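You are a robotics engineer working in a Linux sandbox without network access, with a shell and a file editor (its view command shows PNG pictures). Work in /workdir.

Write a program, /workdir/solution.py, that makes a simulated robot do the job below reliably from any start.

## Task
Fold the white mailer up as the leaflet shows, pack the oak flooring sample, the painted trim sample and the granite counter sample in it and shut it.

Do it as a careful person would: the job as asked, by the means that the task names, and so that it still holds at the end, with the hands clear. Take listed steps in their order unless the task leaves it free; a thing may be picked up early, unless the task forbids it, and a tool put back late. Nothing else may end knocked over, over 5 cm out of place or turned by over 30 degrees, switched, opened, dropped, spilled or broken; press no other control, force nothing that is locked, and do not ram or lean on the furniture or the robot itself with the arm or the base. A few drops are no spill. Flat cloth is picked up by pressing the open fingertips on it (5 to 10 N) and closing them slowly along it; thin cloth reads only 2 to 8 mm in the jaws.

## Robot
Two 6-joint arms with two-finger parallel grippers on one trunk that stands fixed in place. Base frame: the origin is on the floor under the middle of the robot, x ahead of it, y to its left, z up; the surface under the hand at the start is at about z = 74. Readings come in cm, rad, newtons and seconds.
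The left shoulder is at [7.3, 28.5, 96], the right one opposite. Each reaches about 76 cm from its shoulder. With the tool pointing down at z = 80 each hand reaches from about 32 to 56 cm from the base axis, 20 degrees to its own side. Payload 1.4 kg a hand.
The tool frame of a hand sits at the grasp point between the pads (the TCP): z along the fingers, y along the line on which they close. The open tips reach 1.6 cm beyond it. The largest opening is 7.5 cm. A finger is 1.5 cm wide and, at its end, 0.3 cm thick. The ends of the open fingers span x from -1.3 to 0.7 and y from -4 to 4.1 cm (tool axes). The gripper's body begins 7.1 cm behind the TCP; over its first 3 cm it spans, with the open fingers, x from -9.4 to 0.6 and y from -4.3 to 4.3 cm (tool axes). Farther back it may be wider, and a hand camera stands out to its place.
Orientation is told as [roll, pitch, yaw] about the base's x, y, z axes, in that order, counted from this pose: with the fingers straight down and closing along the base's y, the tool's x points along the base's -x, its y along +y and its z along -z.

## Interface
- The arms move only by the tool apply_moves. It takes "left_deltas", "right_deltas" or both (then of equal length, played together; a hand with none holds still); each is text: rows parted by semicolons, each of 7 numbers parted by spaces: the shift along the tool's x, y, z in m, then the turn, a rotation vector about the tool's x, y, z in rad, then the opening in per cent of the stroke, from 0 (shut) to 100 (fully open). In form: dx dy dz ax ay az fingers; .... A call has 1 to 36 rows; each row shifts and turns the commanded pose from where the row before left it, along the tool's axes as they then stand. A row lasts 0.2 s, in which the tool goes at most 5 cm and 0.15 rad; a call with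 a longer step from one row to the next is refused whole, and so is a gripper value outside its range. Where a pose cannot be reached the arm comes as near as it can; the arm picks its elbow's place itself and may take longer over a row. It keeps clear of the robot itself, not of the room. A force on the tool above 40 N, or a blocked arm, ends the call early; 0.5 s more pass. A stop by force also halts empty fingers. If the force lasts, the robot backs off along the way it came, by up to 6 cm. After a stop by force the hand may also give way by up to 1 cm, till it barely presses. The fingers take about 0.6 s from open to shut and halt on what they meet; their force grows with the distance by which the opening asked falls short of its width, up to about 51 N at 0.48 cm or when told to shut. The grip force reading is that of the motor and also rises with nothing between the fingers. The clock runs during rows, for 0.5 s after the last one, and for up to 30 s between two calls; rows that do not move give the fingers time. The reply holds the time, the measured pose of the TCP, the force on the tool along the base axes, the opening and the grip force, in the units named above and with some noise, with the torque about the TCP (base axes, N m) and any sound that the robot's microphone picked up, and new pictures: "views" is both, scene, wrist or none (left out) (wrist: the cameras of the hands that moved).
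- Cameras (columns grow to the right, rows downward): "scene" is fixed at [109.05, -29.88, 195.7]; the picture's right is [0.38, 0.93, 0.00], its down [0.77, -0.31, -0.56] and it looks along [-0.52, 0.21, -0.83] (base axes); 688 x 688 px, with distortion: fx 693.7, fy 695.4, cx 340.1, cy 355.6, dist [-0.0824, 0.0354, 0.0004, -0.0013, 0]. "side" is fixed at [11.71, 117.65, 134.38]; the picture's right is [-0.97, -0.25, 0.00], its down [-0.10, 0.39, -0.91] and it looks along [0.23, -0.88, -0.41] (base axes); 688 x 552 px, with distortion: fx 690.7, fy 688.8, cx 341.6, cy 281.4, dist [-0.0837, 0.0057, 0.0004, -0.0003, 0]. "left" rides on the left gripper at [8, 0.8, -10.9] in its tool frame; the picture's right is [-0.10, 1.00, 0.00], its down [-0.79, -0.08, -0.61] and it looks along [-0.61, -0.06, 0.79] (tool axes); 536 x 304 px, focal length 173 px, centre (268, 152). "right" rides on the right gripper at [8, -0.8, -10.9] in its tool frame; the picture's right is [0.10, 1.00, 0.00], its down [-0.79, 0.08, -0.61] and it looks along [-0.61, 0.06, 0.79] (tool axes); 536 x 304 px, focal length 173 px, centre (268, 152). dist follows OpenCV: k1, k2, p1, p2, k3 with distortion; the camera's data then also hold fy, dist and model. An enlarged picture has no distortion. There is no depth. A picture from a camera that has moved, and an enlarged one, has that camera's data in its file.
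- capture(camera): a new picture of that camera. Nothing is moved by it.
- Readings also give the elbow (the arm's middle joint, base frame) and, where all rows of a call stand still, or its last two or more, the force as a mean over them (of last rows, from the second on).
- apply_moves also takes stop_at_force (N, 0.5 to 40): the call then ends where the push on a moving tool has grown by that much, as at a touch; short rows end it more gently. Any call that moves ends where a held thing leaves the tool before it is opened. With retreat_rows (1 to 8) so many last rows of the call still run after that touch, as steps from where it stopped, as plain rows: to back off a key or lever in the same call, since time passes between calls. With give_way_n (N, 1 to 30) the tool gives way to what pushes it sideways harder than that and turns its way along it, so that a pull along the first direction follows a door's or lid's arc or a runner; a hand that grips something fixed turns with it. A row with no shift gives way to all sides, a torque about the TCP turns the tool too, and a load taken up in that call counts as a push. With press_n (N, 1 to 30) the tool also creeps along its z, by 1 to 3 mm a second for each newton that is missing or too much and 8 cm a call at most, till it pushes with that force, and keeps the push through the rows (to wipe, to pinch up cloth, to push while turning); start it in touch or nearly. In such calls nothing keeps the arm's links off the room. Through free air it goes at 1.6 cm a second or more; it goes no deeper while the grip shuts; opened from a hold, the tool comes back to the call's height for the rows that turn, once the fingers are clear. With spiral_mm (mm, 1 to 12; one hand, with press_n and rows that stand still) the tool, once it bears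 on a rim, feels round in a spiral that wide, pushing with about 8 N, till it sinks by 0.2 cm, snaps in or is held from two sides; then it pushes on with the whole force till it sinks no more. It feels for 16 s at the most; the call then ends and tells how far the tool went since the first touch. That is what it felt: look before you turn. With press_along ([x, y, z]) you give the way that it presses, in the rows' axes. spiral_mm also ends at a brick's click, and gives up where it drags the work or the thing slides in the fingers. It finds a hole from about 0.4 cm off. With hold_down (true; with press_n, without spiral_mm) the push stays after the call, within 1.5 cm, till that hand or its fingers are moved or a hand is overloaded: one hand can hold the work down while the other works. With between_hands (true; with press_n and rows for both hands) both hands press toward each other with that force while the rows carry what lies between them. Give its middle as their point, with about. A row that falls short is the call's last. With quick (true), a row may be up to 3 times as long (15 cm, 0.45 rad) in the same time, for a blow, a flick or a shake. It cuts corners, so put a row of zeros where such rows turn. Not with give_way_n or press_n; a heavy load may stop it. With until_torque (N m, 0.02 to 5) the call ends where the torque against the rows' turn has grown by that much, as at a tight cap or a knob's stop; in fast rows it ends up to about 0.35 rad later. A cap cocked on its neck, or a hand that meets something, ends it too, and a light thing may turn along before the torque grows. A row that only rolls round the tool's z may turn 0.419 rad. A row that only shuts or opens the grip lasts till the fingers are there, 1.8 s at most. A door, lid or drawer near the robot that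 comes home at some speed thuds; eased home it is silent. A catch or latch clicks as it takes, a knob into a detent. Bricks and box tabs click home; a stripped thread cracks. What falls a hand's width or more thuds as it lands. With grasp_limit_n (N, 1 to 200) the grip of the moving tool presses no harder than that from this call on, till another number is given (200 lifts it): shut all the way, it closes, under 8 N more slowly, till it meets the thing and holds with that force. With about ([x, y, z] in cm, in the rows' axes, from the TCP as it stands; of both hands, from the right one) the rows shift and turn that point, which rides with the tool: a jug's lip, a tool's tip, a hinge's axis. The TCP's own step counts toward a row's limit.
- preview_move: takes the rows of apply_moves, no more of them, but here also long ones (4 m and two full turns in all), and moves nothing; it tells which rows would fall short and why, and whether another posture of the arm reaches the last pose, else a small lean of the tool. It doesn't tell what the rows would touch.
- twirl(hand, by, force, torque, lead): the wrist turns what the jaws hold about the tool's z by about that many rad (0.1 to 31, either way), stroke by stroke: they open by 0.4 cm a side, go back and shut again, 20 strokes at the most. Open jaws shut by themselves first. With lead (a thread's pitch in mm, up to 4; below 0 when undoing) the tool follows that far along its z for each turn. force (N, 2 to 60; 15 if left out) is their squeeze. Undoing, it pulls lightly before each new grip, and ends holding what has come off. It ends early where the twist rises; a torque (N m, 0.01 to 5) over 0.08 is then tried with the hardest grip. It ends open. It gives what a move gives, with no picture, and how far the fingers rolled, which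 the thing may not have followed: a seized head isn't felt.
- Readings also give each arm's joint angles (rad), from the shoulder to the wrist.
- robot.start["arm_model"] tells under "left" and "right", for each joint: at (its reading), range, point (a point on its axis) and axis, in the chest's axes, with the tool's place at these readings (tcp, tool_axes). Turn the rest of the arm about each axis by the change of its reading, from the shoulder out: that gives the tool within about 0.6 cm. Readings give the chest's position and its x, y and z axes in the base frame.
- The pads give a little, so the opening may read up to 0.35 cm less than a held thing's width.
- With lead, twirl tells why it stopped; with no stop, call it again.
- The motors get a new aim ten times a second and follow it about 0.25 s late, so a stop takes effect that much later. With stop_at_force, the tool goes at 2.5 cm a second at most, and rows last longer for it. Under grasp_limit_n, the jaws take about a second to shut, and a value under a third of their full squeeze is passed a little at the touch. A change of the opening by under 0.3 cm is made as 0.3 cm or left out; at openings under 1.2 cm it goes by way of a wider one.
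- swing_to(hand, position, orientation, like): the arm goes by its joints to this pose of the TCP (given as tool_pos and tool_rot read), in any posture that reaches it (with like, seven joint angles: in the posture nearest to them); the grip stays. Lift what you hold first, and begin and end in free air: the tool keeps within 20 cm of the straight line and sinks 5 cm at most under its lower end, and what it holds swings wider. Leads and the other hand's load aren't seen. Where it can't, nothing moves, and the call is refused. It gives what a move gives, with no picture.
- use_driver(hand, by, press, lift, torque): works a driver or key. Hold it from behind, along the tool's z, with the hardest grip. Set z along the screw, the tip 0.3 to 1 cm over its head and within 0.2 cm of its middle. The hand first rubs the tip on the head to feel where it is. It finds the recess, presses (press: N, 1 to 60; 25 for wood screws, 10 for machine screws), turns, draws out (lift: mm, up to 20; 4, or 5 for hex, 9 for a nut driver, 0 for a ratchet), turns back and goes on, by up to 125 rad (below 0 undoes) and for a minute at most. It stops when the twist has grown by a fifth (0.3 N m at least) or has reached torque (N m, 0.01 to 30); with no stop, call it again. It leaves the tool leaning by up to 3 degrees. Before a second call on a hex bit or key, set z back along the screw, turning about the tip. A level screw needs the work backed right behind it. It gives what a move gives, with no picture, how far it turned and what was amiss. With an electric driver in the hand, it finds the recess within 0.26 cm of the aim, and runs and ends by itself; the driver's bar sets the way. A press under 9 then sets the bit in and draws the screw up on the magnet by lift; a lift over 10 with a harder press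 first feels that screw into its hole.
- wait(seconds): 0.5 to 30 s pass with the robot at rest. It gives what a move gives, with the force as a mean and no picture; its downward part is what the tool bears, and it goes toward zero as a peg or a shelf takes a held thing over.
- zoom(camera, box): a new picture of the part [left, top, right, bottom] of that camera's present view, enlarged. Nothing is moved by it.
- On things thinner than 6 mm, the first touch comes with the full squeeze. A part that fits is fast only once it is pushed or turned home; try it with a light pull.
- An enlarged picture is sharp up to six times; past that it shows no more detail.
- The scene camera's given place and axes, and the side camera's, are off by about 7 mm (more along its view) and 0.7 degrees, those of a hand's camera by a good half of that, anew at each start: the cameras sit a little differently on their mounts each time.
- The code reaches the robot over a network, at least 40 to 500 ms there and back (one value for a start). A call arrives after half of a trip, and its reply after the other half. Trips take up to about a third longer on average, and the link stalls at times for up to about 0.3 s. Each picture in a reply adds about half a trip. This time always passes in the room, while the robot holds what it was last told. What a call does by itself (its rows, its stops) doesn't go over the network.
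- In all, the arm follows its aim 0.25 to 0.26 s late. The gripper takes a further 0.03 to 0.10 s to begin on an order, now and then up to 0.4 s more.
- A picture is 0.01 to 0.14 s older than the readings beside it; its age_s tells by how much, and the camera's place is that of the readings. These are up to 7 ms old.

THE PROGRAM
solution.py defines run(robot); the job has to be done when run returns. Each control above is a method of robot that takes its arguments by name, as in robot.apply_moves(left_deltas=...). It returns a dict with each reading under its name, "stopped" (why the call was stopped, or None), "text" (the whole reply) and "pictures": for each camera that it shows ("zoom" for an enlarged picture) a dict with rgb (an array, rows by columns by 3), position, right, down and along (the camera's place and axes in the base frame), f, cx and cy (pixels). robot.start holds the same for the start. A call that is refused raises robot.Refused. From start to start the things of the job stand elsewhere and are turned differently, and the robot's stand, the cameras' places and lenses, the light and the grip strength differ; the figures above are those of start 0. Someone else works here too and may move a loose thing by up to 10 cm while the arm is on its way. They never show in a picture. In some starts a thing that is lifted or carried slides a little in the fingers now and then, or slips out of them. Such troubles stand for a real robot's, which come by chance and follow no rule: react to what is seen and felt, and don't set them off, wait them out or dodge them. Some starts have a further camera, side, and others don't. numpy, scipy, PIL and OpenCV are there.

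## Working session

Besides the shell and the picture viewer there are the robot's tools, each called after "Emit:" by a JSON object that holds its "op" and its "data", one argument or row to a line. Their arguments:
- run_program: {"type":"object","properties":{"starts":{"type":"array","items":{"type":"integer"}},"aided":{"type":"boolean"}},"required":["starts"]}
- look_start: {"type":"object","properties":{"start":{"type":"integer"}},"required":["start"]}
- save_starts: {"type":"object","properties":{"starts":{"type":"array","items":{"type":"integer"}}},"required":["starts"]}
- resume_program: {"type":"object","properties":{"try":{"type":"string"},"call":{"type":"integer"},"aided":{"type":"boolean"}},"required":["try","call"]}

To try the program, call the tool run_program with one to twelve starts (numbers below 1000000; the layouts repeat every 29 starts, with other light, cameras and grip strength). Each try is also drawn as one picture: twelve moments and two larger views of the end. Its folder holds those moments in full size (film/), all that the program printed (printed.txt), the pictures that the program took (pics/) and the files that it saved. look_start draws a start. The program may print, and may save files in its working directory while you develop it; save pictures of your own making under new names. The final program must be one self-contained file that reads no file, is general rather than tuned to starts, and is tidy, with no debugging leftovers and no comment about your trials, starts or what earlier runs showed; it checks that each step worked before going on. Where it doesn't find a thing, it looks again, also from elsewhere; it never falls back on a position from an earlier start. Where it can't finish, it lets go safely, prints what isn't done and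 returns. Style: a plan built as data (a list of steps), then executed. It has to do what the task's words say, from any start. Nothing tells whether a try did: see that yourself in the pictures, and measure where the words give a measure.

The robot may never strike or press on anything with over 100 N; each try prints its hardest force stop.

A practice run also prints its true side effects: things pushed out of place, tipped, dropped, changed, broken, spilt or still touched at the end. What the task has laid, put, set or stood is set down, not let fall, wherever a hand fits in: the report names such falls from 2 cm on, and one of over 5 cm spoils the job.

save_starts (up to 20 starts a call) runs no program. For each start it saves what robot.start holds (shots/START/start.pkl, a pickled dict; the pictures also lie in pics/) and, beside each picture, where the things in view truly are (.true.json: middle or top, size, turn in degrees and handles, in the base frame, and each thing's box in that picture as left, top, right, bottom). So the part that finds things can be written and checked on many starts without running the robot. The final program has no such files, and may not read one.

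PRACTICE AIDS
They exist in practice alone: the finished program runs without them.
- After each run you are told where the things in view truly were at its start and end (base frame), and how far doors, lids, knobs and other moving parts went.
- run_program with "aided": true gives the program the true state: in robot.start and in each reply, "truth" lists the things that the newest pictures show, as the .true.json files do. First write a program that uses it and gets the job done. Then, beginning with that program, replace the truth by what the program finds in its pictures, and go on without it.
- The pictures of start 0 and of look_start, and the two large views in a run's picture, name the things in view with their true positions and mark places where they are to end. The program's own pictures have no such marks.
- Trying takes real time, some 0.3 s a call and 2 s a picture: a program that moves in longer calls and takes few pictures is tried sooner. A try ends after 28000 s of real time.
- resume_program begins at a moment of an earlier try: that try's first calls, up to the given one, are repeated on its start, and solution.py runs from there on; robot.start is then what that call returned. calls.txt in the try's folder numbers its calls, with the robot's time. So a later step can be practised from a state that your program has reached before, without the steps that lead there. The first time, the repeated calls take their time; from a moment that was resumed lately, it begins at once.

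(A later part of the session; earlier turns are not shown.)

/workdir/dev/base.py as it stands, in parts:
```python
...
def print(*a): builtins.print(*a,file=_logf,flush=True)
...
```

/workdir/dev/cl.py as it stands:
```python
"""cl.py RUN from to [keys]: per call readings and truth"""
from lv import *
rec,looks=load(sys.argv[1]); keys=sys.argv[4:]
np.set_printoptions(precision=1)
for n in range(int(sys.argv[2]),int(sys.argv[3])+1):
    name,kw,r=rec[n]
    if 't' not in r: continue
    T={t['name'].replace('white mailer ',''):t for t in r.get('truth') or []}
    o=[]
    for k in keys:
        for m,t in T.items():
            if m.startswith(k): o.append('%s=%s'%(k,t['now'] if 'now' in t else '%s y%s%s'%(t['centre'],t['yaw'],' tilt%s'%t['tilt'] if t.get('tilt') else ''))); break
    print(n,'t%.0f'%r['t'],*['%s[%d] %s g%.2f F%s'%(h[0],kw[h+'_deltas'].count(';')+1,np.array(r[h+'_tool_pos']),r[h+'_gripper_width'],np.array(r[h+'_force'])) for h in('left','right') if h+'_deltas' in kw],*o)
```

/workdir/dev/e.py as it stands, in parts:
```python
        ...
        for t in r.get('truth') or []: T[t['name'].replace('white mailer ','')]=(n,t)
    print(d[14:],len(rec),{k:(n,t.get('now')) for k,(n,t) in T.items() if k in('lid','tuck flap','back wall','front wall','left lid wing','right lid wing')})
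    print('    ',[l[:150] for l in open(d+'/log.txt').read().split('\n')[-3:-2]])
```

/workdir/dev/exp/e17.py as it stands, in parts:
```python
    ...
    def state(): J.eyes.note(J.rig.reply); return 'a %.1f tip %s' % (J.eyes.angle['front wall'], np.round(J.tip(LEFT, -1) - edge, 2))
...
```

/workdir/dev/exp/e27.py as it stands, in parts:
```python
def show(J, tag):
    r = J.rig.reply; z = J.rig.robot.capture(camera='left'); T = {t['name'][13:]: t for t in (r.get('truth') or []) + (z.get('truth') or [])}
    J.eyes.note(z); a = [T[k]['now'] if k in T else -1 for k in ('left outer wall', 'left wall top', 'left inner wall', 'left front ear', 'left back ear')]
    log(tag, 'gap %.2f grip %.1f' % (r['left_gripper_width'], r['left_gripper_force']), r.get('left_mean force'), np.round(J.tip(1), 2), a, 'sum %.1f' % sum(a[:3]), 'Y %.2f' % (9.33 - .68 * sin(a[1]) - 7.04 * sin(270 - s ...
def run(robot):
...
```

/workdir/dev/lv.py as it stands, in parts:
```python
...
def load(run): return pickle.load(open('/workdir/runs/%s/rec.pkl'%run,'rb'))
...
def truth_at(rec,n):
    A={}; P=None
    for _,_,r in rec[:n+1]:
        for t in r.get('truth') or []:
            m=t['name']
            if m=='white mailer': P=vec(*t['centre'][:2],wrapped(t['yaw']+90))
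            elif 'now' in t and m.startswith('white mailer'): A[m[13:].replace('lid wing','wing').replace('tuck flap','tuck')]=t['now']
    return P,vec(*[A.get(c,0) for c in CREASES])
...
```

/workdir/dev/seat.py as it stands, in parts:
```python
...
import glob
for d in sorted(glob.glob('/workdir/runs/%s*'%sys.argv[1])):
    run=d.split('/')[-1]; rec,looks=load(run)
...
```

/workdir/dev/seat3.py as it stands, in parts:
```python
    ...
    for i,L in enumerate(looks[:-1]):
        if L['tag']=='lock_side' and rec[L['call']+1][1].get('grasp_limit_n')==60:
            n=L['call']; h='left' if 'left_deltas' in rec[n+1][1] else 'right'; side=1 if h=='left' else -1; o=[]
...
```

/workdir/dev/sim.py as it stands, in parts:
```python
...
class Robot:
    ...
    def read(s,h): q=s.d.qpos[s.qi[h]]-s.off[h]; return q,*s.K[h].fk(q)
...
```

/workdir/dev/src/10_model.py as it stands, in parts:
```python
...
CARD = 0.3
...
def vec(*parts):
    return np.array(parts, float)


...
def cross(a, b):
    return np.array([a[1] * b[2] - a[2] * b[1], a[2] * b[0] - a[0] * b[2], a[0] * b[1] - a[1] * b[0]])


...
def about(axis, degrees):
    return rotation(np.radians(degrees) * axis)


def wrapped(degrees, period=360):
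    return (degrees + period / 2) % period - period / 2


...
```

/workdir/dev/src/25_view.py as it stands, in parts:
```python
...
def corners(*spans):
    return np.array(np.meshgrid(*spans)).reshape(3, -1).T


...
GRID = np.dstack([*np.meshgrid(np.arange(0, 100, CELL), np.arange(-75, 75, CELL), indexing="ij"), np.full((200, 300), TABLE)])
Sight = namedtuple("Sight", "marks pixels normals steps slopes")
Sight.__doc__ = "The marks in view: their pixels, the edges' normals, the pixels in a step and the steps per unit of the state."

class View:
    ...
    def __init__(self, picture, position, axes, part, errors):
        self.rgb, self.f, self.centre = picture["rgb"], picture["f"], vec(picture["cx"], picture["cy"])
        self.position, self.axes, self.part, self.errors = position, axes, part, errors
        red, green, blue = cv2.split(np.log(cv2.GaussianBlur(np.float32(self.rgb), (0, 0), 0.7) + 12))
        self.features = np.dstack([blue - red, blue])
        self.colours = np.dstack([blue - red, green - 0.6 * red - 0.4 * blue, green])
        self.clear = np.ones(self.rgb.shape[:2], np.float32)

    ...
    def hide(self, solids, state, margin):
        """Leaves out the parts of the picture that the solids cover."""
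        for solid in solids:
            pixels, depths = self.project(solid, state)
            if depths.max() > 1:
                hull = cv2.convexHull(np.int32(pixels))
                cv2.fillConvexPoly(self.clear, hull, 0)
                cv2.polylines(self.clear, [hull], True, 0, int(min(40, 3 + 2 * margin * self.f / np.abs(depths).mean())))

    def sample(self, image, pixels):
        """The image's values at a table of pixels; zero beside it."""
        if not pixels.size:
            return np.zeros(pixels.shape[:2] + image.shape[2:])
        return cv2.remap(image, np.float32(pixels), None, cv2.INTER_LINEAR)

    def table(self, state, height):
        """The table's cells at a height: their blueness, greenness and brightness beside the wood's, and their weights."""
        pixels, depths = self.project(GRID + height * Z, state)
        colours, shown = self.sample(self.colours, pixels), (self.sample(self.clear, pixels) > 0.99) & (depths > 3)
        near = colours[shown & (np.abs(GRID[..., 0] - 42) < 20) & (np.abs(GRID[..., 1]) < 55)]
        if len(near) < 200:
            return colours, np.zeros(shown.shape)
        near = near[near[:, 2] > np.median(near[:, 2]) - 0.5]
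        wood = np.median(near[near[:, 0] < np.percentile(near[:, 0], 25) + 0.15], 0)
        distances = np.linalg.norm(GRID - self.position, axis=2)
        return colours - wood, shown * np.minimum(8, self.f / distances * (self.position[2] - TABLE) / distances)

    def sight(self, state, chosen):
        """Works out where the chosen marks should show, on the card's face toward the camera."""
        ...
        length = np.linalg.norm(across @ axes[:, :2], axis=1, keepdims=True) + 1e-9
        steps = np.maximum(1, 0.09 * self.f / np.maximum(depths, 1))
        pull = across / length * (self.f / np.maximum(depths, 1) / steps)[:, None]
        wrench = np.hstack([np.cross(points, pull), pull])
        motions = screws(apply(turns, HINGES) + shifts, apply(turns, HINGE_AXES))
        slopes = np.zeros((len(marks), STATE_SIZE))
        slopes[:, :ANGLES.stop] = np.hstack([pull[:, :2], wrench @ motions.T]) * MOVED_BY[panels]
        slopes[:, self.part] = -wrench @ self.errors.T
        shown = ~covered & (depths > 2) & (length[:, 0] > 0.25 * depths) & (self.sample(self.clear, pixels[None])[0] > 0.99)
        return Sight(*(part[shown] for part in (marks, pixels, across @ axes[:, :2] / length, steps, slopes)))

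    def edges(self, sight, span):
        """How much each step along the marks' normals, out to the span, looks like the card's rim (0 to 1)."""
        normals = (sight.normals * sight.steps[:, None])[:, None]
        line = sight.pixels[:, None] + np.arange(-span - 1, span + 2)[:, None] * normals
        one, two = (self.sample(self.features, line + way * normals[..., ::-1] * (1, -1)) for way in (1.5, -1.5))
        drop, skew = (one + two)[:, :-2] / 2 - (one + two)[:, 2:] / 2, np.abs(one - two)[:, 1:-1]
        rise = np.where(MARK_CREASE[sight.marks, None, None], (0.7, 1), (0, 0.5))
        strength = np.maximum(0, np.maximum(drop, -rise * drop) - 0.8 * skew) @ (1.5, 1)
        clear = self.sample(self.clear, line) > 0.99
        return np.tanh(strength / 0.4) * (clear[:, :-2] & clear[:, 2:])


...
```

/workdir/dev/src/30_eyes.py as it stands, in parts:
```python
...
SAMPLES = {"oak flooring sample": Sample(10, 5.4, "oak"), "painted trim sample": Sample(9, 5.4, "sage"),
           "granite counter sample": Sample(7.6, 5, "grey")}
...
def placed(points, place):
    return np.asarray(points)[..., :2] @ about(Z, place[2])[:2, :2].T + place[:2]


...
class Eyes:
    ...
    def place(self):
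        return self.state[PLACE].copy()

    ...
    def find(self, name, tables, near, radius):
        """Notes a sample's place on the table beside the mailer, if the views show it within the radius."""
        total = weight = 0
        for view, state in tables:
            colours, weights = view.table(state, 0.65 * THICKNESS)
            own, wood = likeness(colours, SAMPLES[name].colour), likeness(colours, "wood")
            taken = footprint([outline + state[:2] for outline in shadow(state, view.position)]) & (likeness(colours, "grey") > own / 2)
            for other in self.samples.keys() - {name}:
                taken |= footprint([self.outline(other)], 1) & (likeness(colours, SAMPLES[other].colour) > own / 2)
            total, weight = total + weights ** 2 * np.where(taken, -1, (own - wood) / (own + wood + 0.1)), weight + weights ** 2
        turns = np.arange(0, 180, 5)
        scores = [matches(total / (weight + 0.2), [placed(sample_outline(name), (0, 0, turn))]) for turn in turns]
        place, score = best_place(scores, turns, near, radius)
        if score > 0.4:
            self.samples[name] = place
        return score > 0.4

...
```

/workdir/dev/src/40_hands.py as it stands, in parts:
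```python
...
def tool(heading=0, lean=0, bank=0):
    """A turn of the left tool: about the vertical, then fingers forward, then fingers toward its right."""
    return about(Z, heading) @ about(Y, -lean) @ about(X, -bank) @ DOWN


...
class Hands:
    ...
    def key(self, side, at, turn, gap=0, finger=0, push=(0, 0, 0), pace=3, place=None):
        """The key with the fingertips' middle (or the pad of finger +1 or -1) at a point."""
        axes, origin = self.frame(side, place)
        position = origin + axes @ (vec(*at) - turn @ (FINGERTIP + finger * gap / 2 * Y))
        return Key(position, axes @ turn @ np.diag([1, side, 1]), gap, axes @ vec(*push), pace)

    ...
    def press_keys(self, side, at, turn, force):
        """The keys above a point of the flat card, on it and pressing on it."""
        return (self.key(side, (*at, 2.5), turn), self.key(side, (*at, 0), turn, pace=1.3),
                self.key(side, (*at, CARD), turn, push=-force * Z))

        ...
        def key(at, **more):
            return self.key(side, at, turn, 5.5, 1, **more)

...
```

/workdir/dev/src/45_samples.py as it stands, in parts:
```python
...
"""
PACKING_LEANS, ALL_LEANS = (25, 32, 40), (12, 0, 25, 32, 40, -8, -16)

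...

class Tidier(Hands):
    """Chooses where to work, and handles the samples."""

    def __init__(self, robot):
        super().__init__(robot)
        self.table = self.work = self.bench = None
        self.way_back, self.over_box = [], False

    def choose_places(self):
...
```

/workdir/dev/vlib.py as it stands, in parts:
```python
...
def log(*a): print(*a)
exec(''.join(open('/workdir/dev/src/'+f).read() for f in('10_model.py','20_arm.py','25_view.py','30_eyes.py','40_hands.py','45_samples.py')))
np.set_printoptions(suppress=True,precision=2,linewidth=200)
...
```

View /workdir/pics/m.png

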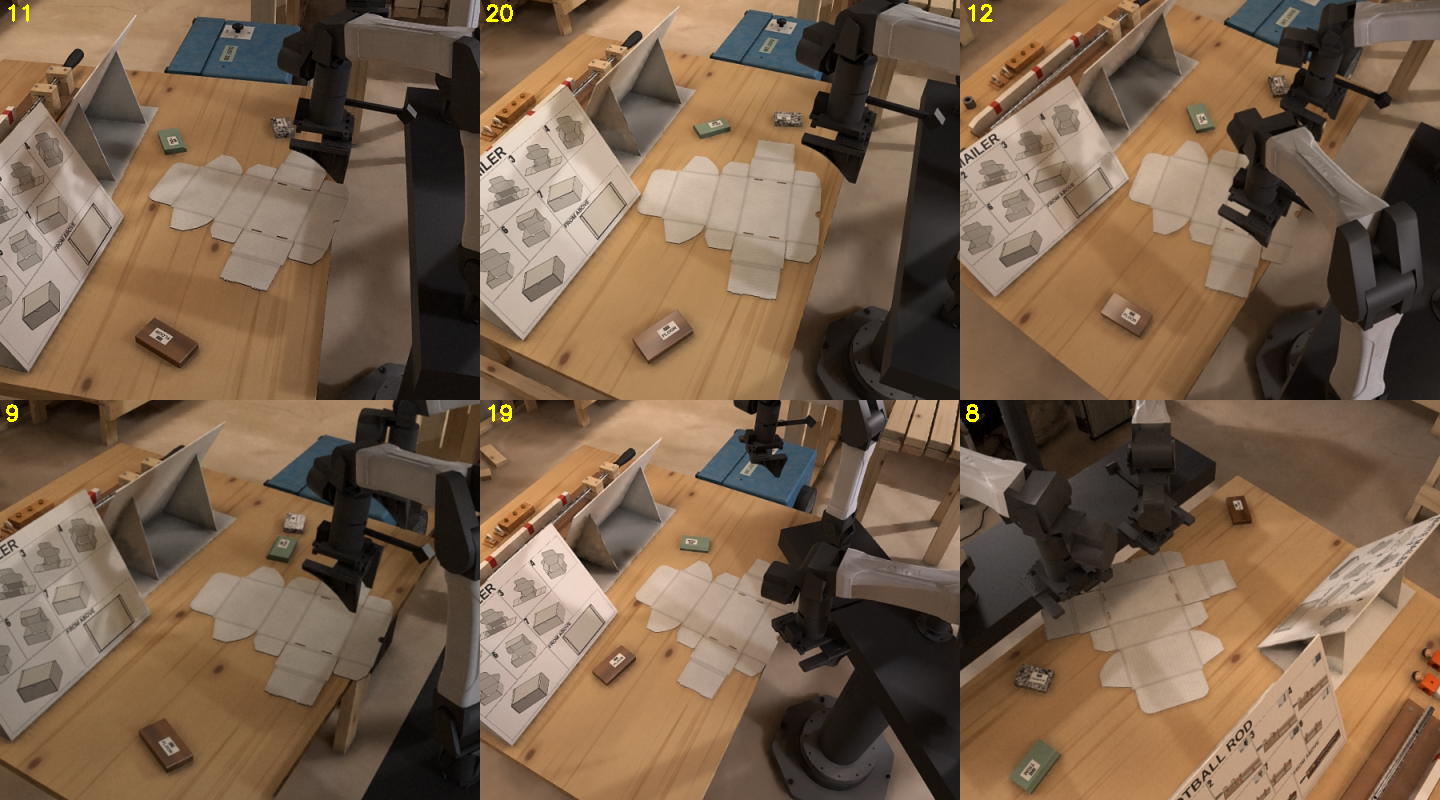

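```bash
cd /workdir/dev; tail -32 ../runs/039_start1/log.txt | cut -c1-220; echo; grep -A22 "== fold the tuck call" ../runs/039_start23/log.txt | cut -c1-240
```

```text
  L53 c293 t438 find_sample<approach q0.83 [37.4 -0.5  1.8] d [-1.2 -0.5 -1.2]
     find grani [ 32.4 -40.5   3.8] d [-1.2 -0.5  2.8]
  L54 c298 t448 lay_in<pack q0.85 [37.4 -0.5  1.8] d [-1.2 -0.5 -1.2] rwt=81(90)
== fold the tuck call 304 t460
  L55 c308 t466 reach<hold_lid q0.87 [37.5 -0.5  1.7] d [-1.1 -0.5 -1.3] lwt=79(90)
  L56 c312 t470 hold_lid<fold_tuck q0.82 [37.3 -0.7  2.9] d [-1.1 -0.5 -1.1]
  L57 c323 t484 carry<fold_tuck q0.90 [37.6  0.  -2.4] d [-1.1 -0.5 -0.4] rw=172(172)
  L58 c327 t487 reach<fold_tuck q0.85 [37.6  0.  -2.4] d [-1.1 -0.5 -0.4]
  L59 c338 t505 fold_tuck q0.88 [38.4  0.8 -5.4] d [-1.1 -0.3 -1.4] tuck=79(79)
== fold the wings call 338 t505
  L60 c349 t521 fold_wings q0.82 [38.2  0.5 -4.1] d [-1.  -0.4 -1.1] lw=69(100) rw=102(104)
  TROUBLE a wing springs back @ fold_wings call 349 | l tip [ 4.8 16.7 12.3] gap 5.97 F [-0.9 -0.3  0.4] | r tip [ 3.5 16.3 12.5] gap 5.97 F [ 4.7 -1.1 -2. ]
  L61 c354 t526 back_off q0.85 [38.2  0.5 -4. ] d [-1.  -0.4 -1. ]
== fold the wings attempt 1 call 354 t526
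  L62 c358 t529 reach<pinch_wing q0.83 [38.2  0.4 -4. ] d [-1.  -0.5 -1. ]
  L63 c368 t542 reach<pinch_wing q0.78 [38.3  0.7 -6.6] d [-1.  -0.6 -0.6] rw=172(172)
  L64 c379 t557 fold_wings q0.81 [38.2  0.9 -6.1] d [-0.9 -0.5 -1.1] rw=102(104)
  TROUBLE a wing springs back @ fold_wings call 379 | l tip [ 4.6 16.4 12.3] gap 6.02 F [-5.7 -3.3 -0.3] | r tip [ 3.7 16.7 12.5] gap 6.05 F [-0.1  1.6 -1.7]
  L65 c384 t562 back_off q0.86 [38.3  0.8 -6. ] d [-0.8 -0.6 -1. ] rwt=87(90)
== fold the wings attempt 2 call 384 t562
  L66 c388 t566 reach<pinch_wing q0.82 [38.3  0.8 -6. ] d [-0.8 -0.6 -1. ]
  L67 c398 t578 reach<pinch_wing q0.82 [38.5  1.1 -8.6] d [-0.8 -0.6 -1.6] rw=170(172)
  L68 c409 t593 fold_wings q0.88 [38.4  1.1 -7.3] d [-0.8 -0.6 -1.3] rw=102(104)
  TROUBLE a wing springs back @ fold_wings call 409 | l tip [ 4.4 16.8 12.5] gap 6.02 F [-3.7 -2.9 -0.4] | r tip [ 3.3 16.8 12.3] gap 6.05 F [-0.2  2.4 -1.1]
  L69 c414 t598 back_off q0.88 [38.4  1.1 -7.4] d [-0.8 -0.6 -1.4]
== fold the wings attempt 3 call 414 t598
  L70 c418 t601 reach<pinch_wing q0.83 [38.5  1.1 -7.3] d [-0.7 -0.6 -1.3]
  L71 c428 t613 reach<pinch_wing q0.80 [38.6  1.2 -8.3] d [-0.7 -0.7 -1.3] rw=172(172)
  L72 c439 t629 fold_wings q0.87 [38.5  1.4 -8.9] d [-0.7 -0.7 -0.9] rwt=80(90) rw=102(104)
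  TROUBLE a wing springs back @ fold_wings call 439 | l tip [ 4.  16.6 12.6] gap 6.02 F [-1.4 -0.8  0.2] | r tip [ 3.9 16.8 12.5] gap 6.02 F [0.9 0.7 2.5]
== let go call 439 t629
END t634 calls 441

== fold the tuck call 255 t349
  L49 c259 t354 reach<hold_lid q0.81 [39.3 -0.8  1.3] d [-0.1 -1.2 -2.7] lwt=80(90)
  L50 c263 t358 hold_lid<fold_tuck q0.81 [39.1 -1.1  1.8] d [-0.2 -0.9 -2.2]
  L51 c274 t370 carry<fold_tuck q0.79 [39.8 -0.3 -2.8] d [-0.1 -1.2 -0.8] rw=172(172)
  L52 c278 t372 reach<fold_tuck q0.85 [39.5 -0.1 -3.7] d [-0.4 -1.  -1.7]
  L53 c290 t391 fold_tuck q0.75 [39.9  0.5 -6.2] d [-0.4 -1.  -1.2] tuck=62(79)
  TROUBLE the tuck springs back @ fold_tuck call 290 | l tip [ 7.7 17.6 11.9] gap 1.01 F [-6.6 -3.3  0.7] | r tip [ 4.9  5.  11.5] gap 0.65 F [-0.9 -0.5  1.6]
  L54 c294 t394 back_off q0.81 [40.   0.5 -6.2] d [-0.3 -1.  -1.2]
== fold the tuck attempt 1 call 294 t394
  L55 c298 t396 carry<fold_tuck q0.73 [39.8  0.3 -1.6] d [-0.2 -1.1 -1.6]
  L56 c302 t398 reach<fold_tuck q0.84 [39.9  0.4 -1.5] d [-0.1 -1.  -1.5]
     call 309 stopped in row 2 (left hand): the held thing left the tool; the commanded pose is now the measured one
  L57 c315 t418 fold_tuck q0.72 [38.3  0.9  0.3] d [-0.1 -1.1 -1.7]
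  TROUBLE the tuck springs back @ fold_tuck call 315 | l tip [11.5 17.7 12.5] gap 0.97 F [-5.2 -3.4  0.2] | r tip [ 5.   5.5 11.6] gap 0.61 F [0.9 2.5 2.3]
  L58 c319 t422 back_off q0.70 [38.3  0.9  0.4] d [-0.1 -1.1 -1.6]
== fold the tuck attempt 2 call 319 t422
  L59 c323 t424 carry<fold_tuck q0.72 [38.5 -0.2  0. ] d [-0.1 -1.2 -2. ] tuck=70(79)
  L60 c327 t426 reach<fold_tuck q0.80 [38.5 -0.   0.1] d [-0.1 -0.9 -1.9]
  L61 c342 t446 fold_tuck q0.80 [41.  -1.  -2.8] d [-0.2 -0.9 -0.8] tuck=79(79)
== fold the wings call 342 t446
  L62 c346 t449 reach<pinch_wing q0.79 [41.  -1.  -2.7] d [-0.2 -0.9 -1.7] rwt=93(91)
  TROUBLE the wing is not in the jaws @ fold_wings>pinch_wing>note_hold call 352 | l tip [ 4.9  5.5 11.5] gap 0.00 F [-1.2 -0.5 -0.2] | r tip [ 2.8  4.3 11.6] gap 0.61 F [0.2 2.1 3.3]
  L63 c356 t460 back_off q0.72 [37.9 -0.2  4.8] d [-0.1 -1.  -1.2] lw=-3(14)
```

```bash
cd /workdir/dev; python3 lv.py 039_start1 60 039_start23 53 57 63; tail -14 ../runs/039_start23/log.txt | cut -c1-200
```

```text
  L62 c346 t449 reach<pinch_wing q0.79 [41.  -1.  -2.7] d [-0.2 -0.9 -1.7] rwt=93(91)
  TROUBLE the wing is not in the jaws @ fold_wings>pinch_wing>note_hold call 352 | l tip [ 4.9  5.5 11.5] gap 0.00 F [-1.2 -0.5 -0.2] | r tip [ 2.8  4.3 11.6] gap 0.61 F [0.2 2.1 3.3]
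  L63 c356 t460 back_off q0.72 [37.9 -0.2  4.8] d [-0.1 -1.  -1.2] lw=-3(14)
== fold the wings attempt 1 call 356 t460
  L64 c360 t462 reach<pinch_wing q0.88 [38.  -0.   4.8] d [-0.1 -0.7 -1.2]
  L65 c371 t477 fold_wings q0.82 [38.1 -1.   6.3] d [-0.3 -0.9 -1.7] lw=100(100) rw=99(104)
== shut the lid call 371 t477
  L66 c375 t481 reach<lower_lid q0.74 [38.3 -0.9  6.2] d [-0.1 -0.8 -1.8] rw=107(104)
  L67 c380 t486 lower_lid<shut_lid q0.73 [37.5 -1.1 10.1] d [-0.2 -1.  -0.9] lid=22(22) tuck=108(112)
     call 381 stopped in row 5 (left hand): the held thing left the tool; the commanded pose is now the measured one
  L68 c385 t490 lower_lid<shut_lid q0.68 [37.5 -1.1 10.1] d [-0.2 -1.  -0.9] lid=55(56) tuck=115(108)
  L69 c389 t492 lower_lid<shut_lid q0.68 [37.5 -1.   9.8] d [-0.2 -0.9 -1.2] lid=69(70)
  L70 c395 t504 shut_lid q0.77 [37.6 -0.8  9.8] d [-0.1 -0.8 -1.2] lid=89 tuck=85 lwt=87(90)
END t504 calls 395
```

View /workdir/pics/m.png

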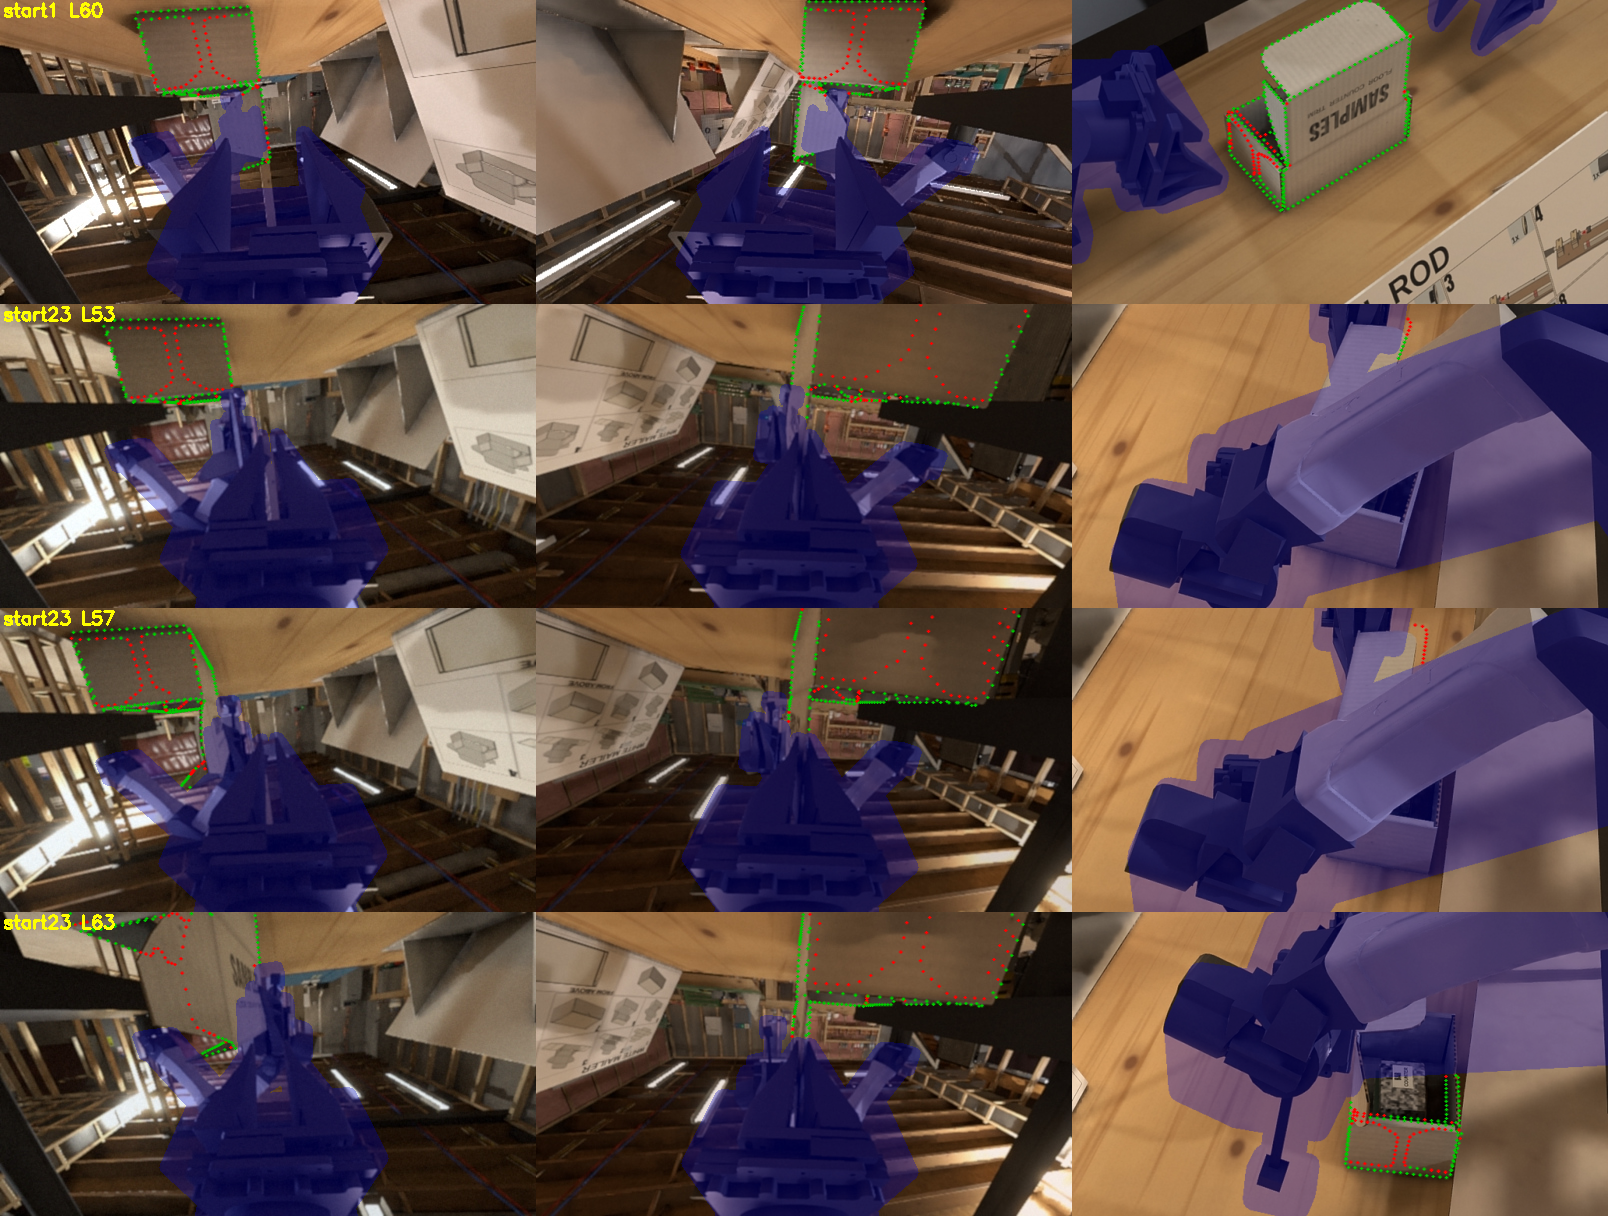

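```bash
cd /workdir/dev; sed -n 1,22p ../runs/039_start15/log.txt | cut -c1-230; python3 cl.py 039_start15 20 30 "white mailer" | cut -c1-230; echo; grep -B6 -A8 "front wall stays" ../runs/039_start21/log.txt | cut -c1-230; echo; grep -B4 -A8 NONE ../runs/039_start9/log.txt | cut -c1-200
```

```text
== find the mailer and the samples call 0 t0
  L0 c4 t3 survey<locate q0.88 [ 27.7 -10.1 -25.8] d [0.2 0.2 0.2]
  L1 c8 t8 survey<locate q0.89 [ 26.7 -10.1 -25.7] d [-0.8  0.2  0.3]
     find oak f [33.2 34.5 86.2] d [-0.4  0.  -1.8]
     find paint [ 45.9 -38.1 117.9] d [-0.1  0.2 -1.1]
     find grani [ 26.1 -33.2 168.1] d [-0.4  0.3  2.1]
     work [35. -3.  0.] bench [38.  -1.5  0. ]
== make room for the folding call 8 t8
  L2 c12 t13 find_sample<approach q0.91 [ 26.8 -10.  -25.7] d [-0.7  0.3  0.3]
     find grani [ 26.  -33.  167.5] d [-0.5  0.5  1.5]
  L3 c21 t27 find_sample<shift q0.89 [ 26.9 -10.  -25.8] d [-0.6  0.3  0.2]
     find grani [ 28.3 -38.   30. ] d [-0.4  0.5  0. ]
== lay out the blank call 21 t27
  L4 c25 t32 reach<slide_blank q0.89 [ 26.7  -9.8 -25.5] d [-0.8  0.5  0.5]
     call 26 stopped in row 4 (right hand): the force on the tool passed its limit at 40 N (the readings are from after the stop); the commanded pose is now the measured one
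  TROUBLE stopped in row 4 (right hand): the force on the tool passed its limit at 40 N (the readings are from after the stop); the commanded pose is now the measured one @ lay_out_blank>slide_blank>move call 26 | l tip [ 0.2 12.6
  L5 c31 t39 back_off q0.87 [ 26.7  -9.7 -25.5] d [-0.8  0.6  0.5]
== lay out the blank attempt 1 call 31 t39
  L6 c35 t42 reach<slide_blank q0.89 [ 26.7  -9.7 -25.5] d [-0.8  0.6  0.5]
  L7 c39 t48 slide_blank<lay_out_blank q0.94 [ 29.9  -3.7 -24.4] d [-0.8  0.5  0.6]
  L8 c43 t52 reach<slide_blank q0.95 [ 29.9  -3.7 -24.3] d [-0.8  0.5  0.7]
  L9 c47 t58 slide_blank<lay_out_blank q0.97 [ 31.8  -3.5 -13.7] d [-0.8  0.6  0.3]
22 t32 l[17] [32.7 -0.2 78.6] g0.00 F[-0.9  0.5  0.5] r[17] [ 24.9 -24.2  78.1] g0.00 F[-0.6  0.7  0.2] white mailer=[27.5, -10.3, 74.2] y-116.0
26 t35 l[24] [32.4 -0.4 76.5] g0.00 F[ 0.3  1.1 -0.6] r[24] [ 25.1 -24.1  76.1] g0.00 F[ 0.8 -0.4  0.6] white mailer=[27.5, -10.3, 74.2] y-116.0
27 t37 l[6] [32.4  0.7 85.6] g2.50 F[ 0.7  1.1 -3.7] white mailer=[27.5, -10.3, 74.2] y-116.0
28 t39 r[6] [ 24.7 -25.   85.2] g2.50 F[-1.   0.6 -2.2] white mailer=[27.5, -10.3, 74.2] y-116.0

== crease the right inner wall call 82 t114
  L18 c86 t117 reach<arrive q0.95 [37.1 -0.2 -1.1] d [-0.4  0.3  0.9]
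  L19 c91 t127 lift_inner_wall q0.93 [37.  -0.1 -1.5] d [-0.4  0.3  0.5] rwt=17(25) riw=15(7)
== stand the front wall up call 91 t127
  L20 c95 t131 reach<arrive q0.95 [37.  -0.  -1.5] d [-0.4  0.4  0.5]
  L21 c102 t150 crease_front_wall<stand_front_wall q0.84 [31.8 -1.9 18.9] d [-0.4  0.5  0.9] riw=28(18)
  TROUBLE the front wall stays down @ stand_front_wall>crease_front_wall call 102 | l tip [ 7.4 38.4 15.8] gap 7.50 F [0.1 1.  0.1] | r tip [-0.3 23.1  6.8] gap 3.01 F [-0.3  0.7 -1.7]
  L22 c107 t157 back_off q0.81 [31.8 -2.  18.9] d [-0.4  0.4  0.9]
== stand the front wall up attempt 1 call 107 t157
  L23 c111 t162 reach<slide_blank q0.90 [31.7 -1.9 18.8] d [-0.5  0.5  0.8]
  L24 c115 t168 slide_blank<lay_out_blank q0.91 [35.3 -0.1  1.9] d [-0.6  0.6  0.9]
  L25 c119 t172 reach<slide_blank q0.89 [35.3 -0.2  1.9] d [-0.6  0.5  0.9]
  L26 c123 t177 slide_blank<lay_out_blank q0.89 [36.  -0.  -0.6] d [-0.6  0.5  0.4]
  L27 c127 t182 reach<arrive q0.94 [36.  -0.  -0.5] d [-0.6  0.5  0.5]
  L28 c135 t203 crease_front_wall<stand_front_wall q0.85 [36.3  0.5  0.4] d [-0.6  0.6  0.4] fw=26(26)

     find grani [ 65.5 -35.7 105.8] d [-0.8 -0.5 -5.2]
     work [36.5  0.   0. ] bench [38.  0.  0.]
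== make room for the folding call 8 t5
  L2 c12 t10 find_sample<approach q0.91 [42.2 -3.3  7. ] d [-0.1 -0.2 -1. ]
     find paint NONE d [-0.9 -0.3 -1.2]
  L3 c16 t14 survey<locate q0.86 [42.2 -3.6  7. ] d [-0.1 -0.5 -1. ]
  L4 c20 t17 survey<locate q0.85 [42.1 -3.4  6.9] d [-0.2 -0.3 -1.1]
     find paint [ 62.5 -23.4 102. ] d [-0.9 -0.5  0. ]
  L5 c25 t28 find_sample<drag q0.91 [42.1 -3.5  6.9] d [-0.2 -0.4 -1.1]
     find paint [ 56.5 -25.8  98.3] d [-1.1 -0.3 -1.7]
  L6 c29 t30 find_sample<approach q0.88 [42.1 -3.5  6.9] d [-0.2 -0.4 -1.1]
     find grani [ 65.6 -35.9 111.2] d [-0.7 -0.7  0.2]
  L7 c34 t40 find_sample<drag q0.89 [42.2 -3.5  6.9] d [-0.1 -0.4 -1.1]
```

```bash
cd /workdir/dev; python3 cl.py 039_start21 92 102 "white mailer" "right inner" "right wall top" "right outer" "front wall" | cut -c1-260; python3 cl.py 039_start21 124 135 "white mailer" "right inner" "right wall top" "right outer" "front wall" | cut -c1-260; grep -h "crease_front_wall<" ../runs/03[89]*/log.txt | cut -c1-200
```

```text
92 t131 r[7] [ 38.5 -26.   81.8] g4.44 F[-0.5 -0.7  0.8] white mailer=[37.4, -0.4, 74.1] y-92.0 right inner=6.7 right wall top=24.7 right outer=0.1 front wall=0.0
96 t136 r[12] [ 38.5 -19.6  77.7] g0.22 F[-4.2 -1.3  5.8] white mailer=[37.4, -0.5, 74.2] y-92.0 right inner=15.3 right wall top=40.0 right outer=-0.0
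97 t140 l[20] [27.3 36.5 91.1] g7.50 F[3.2 2.6 1.1] white mailer=[37.4, -0.4, 74.2] y-92.0 right inner=15.3 right wall top=39.9 right outer=-0.0 front wall=0.0
98 t148 r[36] [ 39.7 -20.4  77.2] g1.52 F[ 3.7  0.4 -2. ] white mailer=[32.2, -2.4, 74.2] y-72.0 right inner=18.2 right wall top=25.3 right outer=0.2 front wall=3.4
99 t150 r[5] [ 39.1 -25.7  81.8] g3.01 F[-0.3  0.7 -1.7] white mailer=[32.2, -2.4, 74.2] y-72.0 right inner=18.2 right wall top=25.3 right outer=0.2 front wall=3.4
124 t182 l[17] [40.6  5.9 78.3] g0.00 F[ 0.3 -1.3  1.2] r[17] [ 37.8 -24.9  83. ] g4.51 F[ 0.2 -0.7  0.8] white mailer=[36.6, -0.5, 74.2] y-91.0 right inner=18.2 right wall top=25.3 right outer=0.0 front wall=3.2
128 t185 l[6] [40.3  6.1 75.8] g0.00 F[ 3.  -0.2 21.2] white mailer=[36.6, -0.5, 74.1] y-91.0 right inner=18.2 right wall top=25.3 right outer=0.0 front wall=3.2
129 t188 r[11] [ 37.9 -19.7  77.9] g0.22 F[ 0.1 -0.9  4.9] white mailer=[36.5, -0.5, 74.1] y-91.0 right inner=23.9 right wall top=31.7 right outer=-0.0
130 t193 l[19] [27.6 36.4 91.4] g7.48 F[1.2 0.  0. ] white mailer=[36.5, -0.5, 74.2] y-91.0 right inner=24.4 right wall top=31.2 right outer=-0.0 front wall=3.2
131 t201 r[36] [ 38.9 -20.4  77.1] g1.52 F[ 0.6  0.8 -0.2] white mailer=[36.9, -0.1, 74.3] y-90.0 tilt1 right inner=20.8 right wall top=26.8 right outer=-2.9 front wall=25.5
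132 t203 r[5] [ 38.6 -25.8  81.8] g3.01 F[-2.2  1.4 -0.9] white mailer=[36.9, -0.1, 74.3] y-90.0 tilt1 right inner=20.8 right wall top=26.8 right outer=-2.9 front wall=25.5
  L22 c107 t165 crease_front_wall<stand_front_wall q0.87 [37.1 -9.3  2.9] d [ 1.2  0.1 -1.1] fw=24 riw=27(21)
  L21 c100 t147 crease_front_wall<stand_front_wall q0.90 [37.3 -0.1 -0.4] d [-0.3 -0.2 -0.4] fw=25 riw=26(29)
  L36 c161 t207 crease_front_wall<stand_front_wall q0.81 [38.7  0.  -3.7] d [ 0.1 -0.7 -0.7] fw=26 riw=30(32)
  L23 c111 t151 crease_front_wall<stand_front_wall q0.86 [37.7 -0.1  1.6] d [-0.5 -0.6 -0.4] fw=26 riw=29(30)
  L21 c100 t134 crease_front_wall<stand_front_wall q0.85 [37.   0.1 -0. ] d [ 0.2  0.  -0. ] fw=26 riw=31(28)
  L28 c134 t192 crease_front_wall<stand_front_wall q0.82 [34.1  0.3  3.2] d [-0.9  0.  -0.8] fw=25 riw=34(32)
  L25 c128 t178 crease_front_wall<stand_front_wall q0.83 [34.9  0.8  1.7] d [-1.3 -0.1 -0.3] fw=24(24) rwt=8(9) riw=40(39)
  L27 c128 t178 crease_front_wall<stand_front_wall q0.83 [35.7 -2.2 -0.5] d [-0.9  0.9  1.5] fw=23(25) riw=33(30)
  L19 c89 t121 crease_front_wall<stand_front_wall q0.81 [38.9  0.6 -0.9] d [-0.2  0.   0.1] fw=26(26) riw=29(32)
  L23 c110 t176 crease_front_wall<stand_front_wall q0.88 [38.9 -0.1 -0.4] d [ 0.1 -0.6 -1.4] fw=26(26) riw=32(29)
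  L23 c115 t200 crease_front_wall<stand_front_wall q0.86 [35.3 -8.8  0.9] d [ 0.7  0.1 -0.1] fw=22(23) rwt=15(26) riw=27(17)
  L21 c102 t150 crease_front_wall<stand_front_wall q0.84 [31.8 -1.9 18.9] d [-0.4  0.5  0.9] riw=28(18)
  L28 c135 t203 crease_front_wall<stand_front_wall q0.85 [36.3  0.5  0.4] d [-0.6  0.6  0.4] fw=26(26)
  L19 c89 t114 crease_front_wall<stand_front_wall q0.83 [39.2 -0.2 -2.7] d [-0.3 -0.7 -1.7] fw=25(26) riw=31(20)
  L19 c89 t133 crease_front_wall<stand_front_wall q0.85 [37.5  0.1  0. ] d [-0.9  0.2  0. ] fw=23(24) riw=36(31)
  L25 c115 t152 crease_front_wall<stand_front_wall q0.83 [37.6  0.2 -0. ] d [-0.3 -0.5 -1. ] fw=27(26) lwt=9(10) riw=29(21)
```

```bash
cd /workdir/dev; cat > tk.py <<'EOF'
from lv import *
for d in sorted(glob.glob('/workdir/runs/%s*'%sys.argv[1])):
    run=d.split('/')[-1]; rec,looks=load(run); o=[]
    for n,(name,kw,r) in enumerate(rec):
        if kw.get('grasp_limit_n')==30 and 't' in r:
            T={t['name'].replace('white mailer ',''):t.get('now') for t in r.get('truth') or []}
            T2={t['name'].replace('white mailer ',''):t.get('now') for t in rec[n+1][2].get('truth') or []}
            o.append('c%d gap %.2f tuck %s lid %s -> %s lw %s'%(n,r['left_gripper_width'],T.get('tuck flap'),T.get('lid'),T2.get('tuck flap'),T2.get('left lid wing')))
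    if o: print(run,*o,sep=' | ')
EOF
python3 tk.py '03[89]'; cat pre.py | head -60
```

```text
038_start10 | c302 gap 2.72 tuck 143.7 lid 3.3 -> 82.6 lw -0.6
038_start11 | c357 gap 2.39 tuck 141.8 lid 3.0 -> 81.2 lw -0.7
038_start14 | c316 gap 2.63 tuck 150.4 lid 2.9 -> 86.7 lw 1.3
038_start25 | c286 gap 2.14 tuck 148.7 lid 2.8 -> 85.0 lw 1.1
038_start3 | c333 gap 2.63 tuck 144.8 lid 3.4 -> 83.9 lw 1.2
039_start1 | c334 gap 2.51 tuck 138.9 lid 3.9 -> 79.4 lw 0.1
039_start15 | c386 gap 2.27 tuck 143.0 lid 3.1 -> 82.3 lw 1.1
039_start16 | c292 gap 2.41 tuck 135.0 lid 3.9 -> 77.9 lw 0.1
039_start18 | c324 gap 2.53 tuck 148.0 lid 3.7 -> 85.7 lw 1.4
039_start21 | c339 gap 2.27 tuck 143.8 lid 3.5 -> 82.8 lw -0.3
039_start23 | c286 gap 2.66 tuck 138.3 lid 4.1 -> 79.1 lw -1.3 | c311 gap 5.65 tuck 123.8 lid -1.2 -> 79.1 lw 1.3 | c338 gap 0.00 tuck 123.1 lid 0.9 -> 79.1 lw 1.3
039_start5 | c307 gap 2.74 tuck 139.9 lid 4.2 -> 80.8 lw -0.1
039_start9 | c317 gap 2.21 tuck 148.6 lid 2.1 -> 86.5 lw 1.4
"""pre-flight: runs the built solution.py on the stand-in with a layout. usage: [N=lines] [FILM=s] pre.py START"""
import sys,os,pickle,time; sys.path.insert(0,'/workdir/dev'); import sim, numpy as np, lay
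s=int(sys.argv[1]); d='/tmp/pre%d'%s; os.makedirs(d,exist_ok=True); os.chdir(d); os.system('rm -f %s/*'%d)
p,S=lay.layout(s); r=sim.Robot(box=p,samples={n:q for n,(q,_) in S.items()},edge=lay.EDGE[s],crease=1.3,pics=True,err=1.,seed=s)
r.every=float(os.environ.get('FILM',0)); t=time.time()
g={'__name__':'sol'}; exec(open('/workdir/solution.py').read(),g); g['run'](r)
os.system('cut -c1-190 log.txt | tail -%s'%os.environ.get('N','12')); print(r.near,'%.0fs'%(time.time()-t)); print({k:(round(v),r.when[k]) for k,v in r.hits.items() if v>1 and not any(w in k[0] for w in('pad','blade'))})
if r.film: r.sheet(cols=6,size=320,film=r.film[::1+len(r.film)//37])
```

```bash
cd /workdir/dev; python3 - <<'EOF'
import re
def sub(f,a,b,n=1):
    s=open('src/'+f).read(); assert s.count(a)>=1,(f,a); assert n==0 or s.count(a)==n,(f,a,s.count(a)); open('src/'+f,'w').write(s.replace(a,b))
V='25_view.py'
sub(V,'''Sight = namedtuple("Sight", "marks pixels normals steps slopes")
Sight.__doc__ = "The marks in view: their pixels, the edges' normals, the pixels in a step and the steps per unit of the state."''',
'''Sight = namedtuple("Sight", "marks pixels depths normals steps slopes")
Sight.__doc__ = "The marks in view: their pixels and depths, the edges' normals, the pixels in a step and the steps per unit of the state."''')
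sub(V,"self.clear = np.ones(self.rgb.shape[:2], np.float32)","self.open_depth = np.full(self.rgb.shape[:2], 400, np.float32)")
sub(V,'''        """Leaves out the parts of the picture that the solids cover."""''','''        """Leaves out what lies behind the solids."""''')
sub(V,'''                hull = cv2.convexHull(np.int32(pixels))
                cv2.fillConvexPoly(self.clear, hull, 0)
                cv2.polylines(self.clear, [hull], True, 0, int(min(40, 3 + 2 * margin * self.f / np.abs(depths).mean())))
''','''                hull, covered = cv2.convexHull(np.int32(pixels)), np.zeros(self.open_depth.shape, np.uint8)
                cv2.fillConvexPoly(covered, hull, 1)
                cv2.polylines(covered, [hull], True, 1, int(min(40, 5 + 2 * margin * self.f / np.abs(depths).mean())))
                np.minimum(self.open_depth, depths.min() - 1.5, out=self.open_depth, where=covered > 0)
''')
sub(V,'''    def sample(self, image, pixels):''','''    def sample(self, image, pixels, blend=cv2.INTER_LINEAR):''')
sub(V,'''None, cv2.INTER_LINEAR)
''','''None, blend)

    def shows(self, pixels, depths):
        return (depths > 2) & (depths < self.sample(self.open_depth, pixels, cv2.INTER_NEAREST))
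''')
sub(V,"(self.sample(self.clear, pixels) > 0.99) & (depths > 3)","self.shows(pixels, depths)")
sub(V,"shown = ~covered & (depths > 2) & (length[:, 0] > 0.25 * depths) & (self.sample(self.clear, pixels[None])[0] > 0.99)","shown = ~covered & (length[:, 0] > 0.25 * depths) & self.shows(pixels[None], depths)[0]")
sub(V,"(marks, pixels, across @","(marks, pixels, depths, across @")
sub(V,"clear = self.sample(self.clear, line) > 0.99","clear = self.shows(line, sight.depths[:, None])")
sub(V,"self.open_depth = np.full(self.rgb.shape[:2], 400, np.float32)","self.open_depth = np.pad(np.full(np.subtract(self.rgb.shape[:2], 2), 400, np.float32), 1)")
E='30_eyes.py'
sub(E,'''            self.samples[name] = place
''','''            last = self.samples.get(name, place)[2]
            self.samples[name] = vec(*place[:2], last + wrapped(place[2] - last, 180))
''')
H='40_hands.py'
sub(H,"self.key(side, (*at, 0), turn, pace=1.3)","self.key(side, (*at, CARD), turn, pace=0.8)")
S='45_samples.py'
sub(S,"(12, 0, 25, 32, 40, -8, -16)","(12, 0, 25, 32, 40, -8, -16, -25)\nHOOKS = (*(tool(0, lean) for lean in (20, 32, 40, 47)), *(tool(0, lean) @ about(Z, 60) for lean in (-10, -30, 52)))")
sub(S,'''class Tidier(Hands):''','''def strokes(name):
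    """Straight pushes on a sample's sides, in its own frame: the fingertip's two ends, and the sample's places cm by cm."""
    for turn, (depth, span) in zip((0, 90, 180, 270), [SAMPLES[name][:2], SAMPLES[name][1::-1]] * 2):
        for offset, veer, _ in corners(np.linspace(2 - span / 2, span / 2 - 2, 3), (-25, 0, 25), 0):
            point, start = placed([(-depth / 2, offset), (-depth / 2 - 1.6, offset)], (0, 0, turn))
            step, places = placed(X, (0, 0, turn + veer)), [np.zeros(3)]
            while len(places) < 8 and abs(places[-1][2] - veer) < 35:
                lever = vec(*(point - places[-1][:2]), 0)
                spin = cross(lever, (*step, 0)) / (GYRATION ** 2 + lever @ lever)
                point = point + step
                places.append(places[-1] + (*step, 0) - cross(spin, lever) + np.degrees(spin))
                if len(places) > 3:
                    yield np.array([start, point + 0.3 * (start - point) / len(places)]), np.array(places)


class Tidier(Hands):''')
EOF
grep -n "def grip_ease" -A8 src/45_samples.py
```

```text
91:    def grip_ease(self, name, grip):
92-        others = [np.c_[rim_points(other, place), np.full(20, TABLE + THICKNESS)]
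93-                  for other, place in self.eyes.samples.items() if other != name]
94-        rims, low = self.eyes.rims(), self.grip_key(grip, 0)
95-        return min(self.ease(grip.side, low, self.grip_key(grip, 6)), clearance(low, rims[rims[:, 2] > TABLE + 1.2]) - 1.5,
96-                   *(clearance(low, points) - 0.4 for points in others))
97-
98-    def best_grip(self, name, place, leans):
99-        """The easiest grip on a sample at a place, with the first of the leans that leaves room enough; or None."""
```

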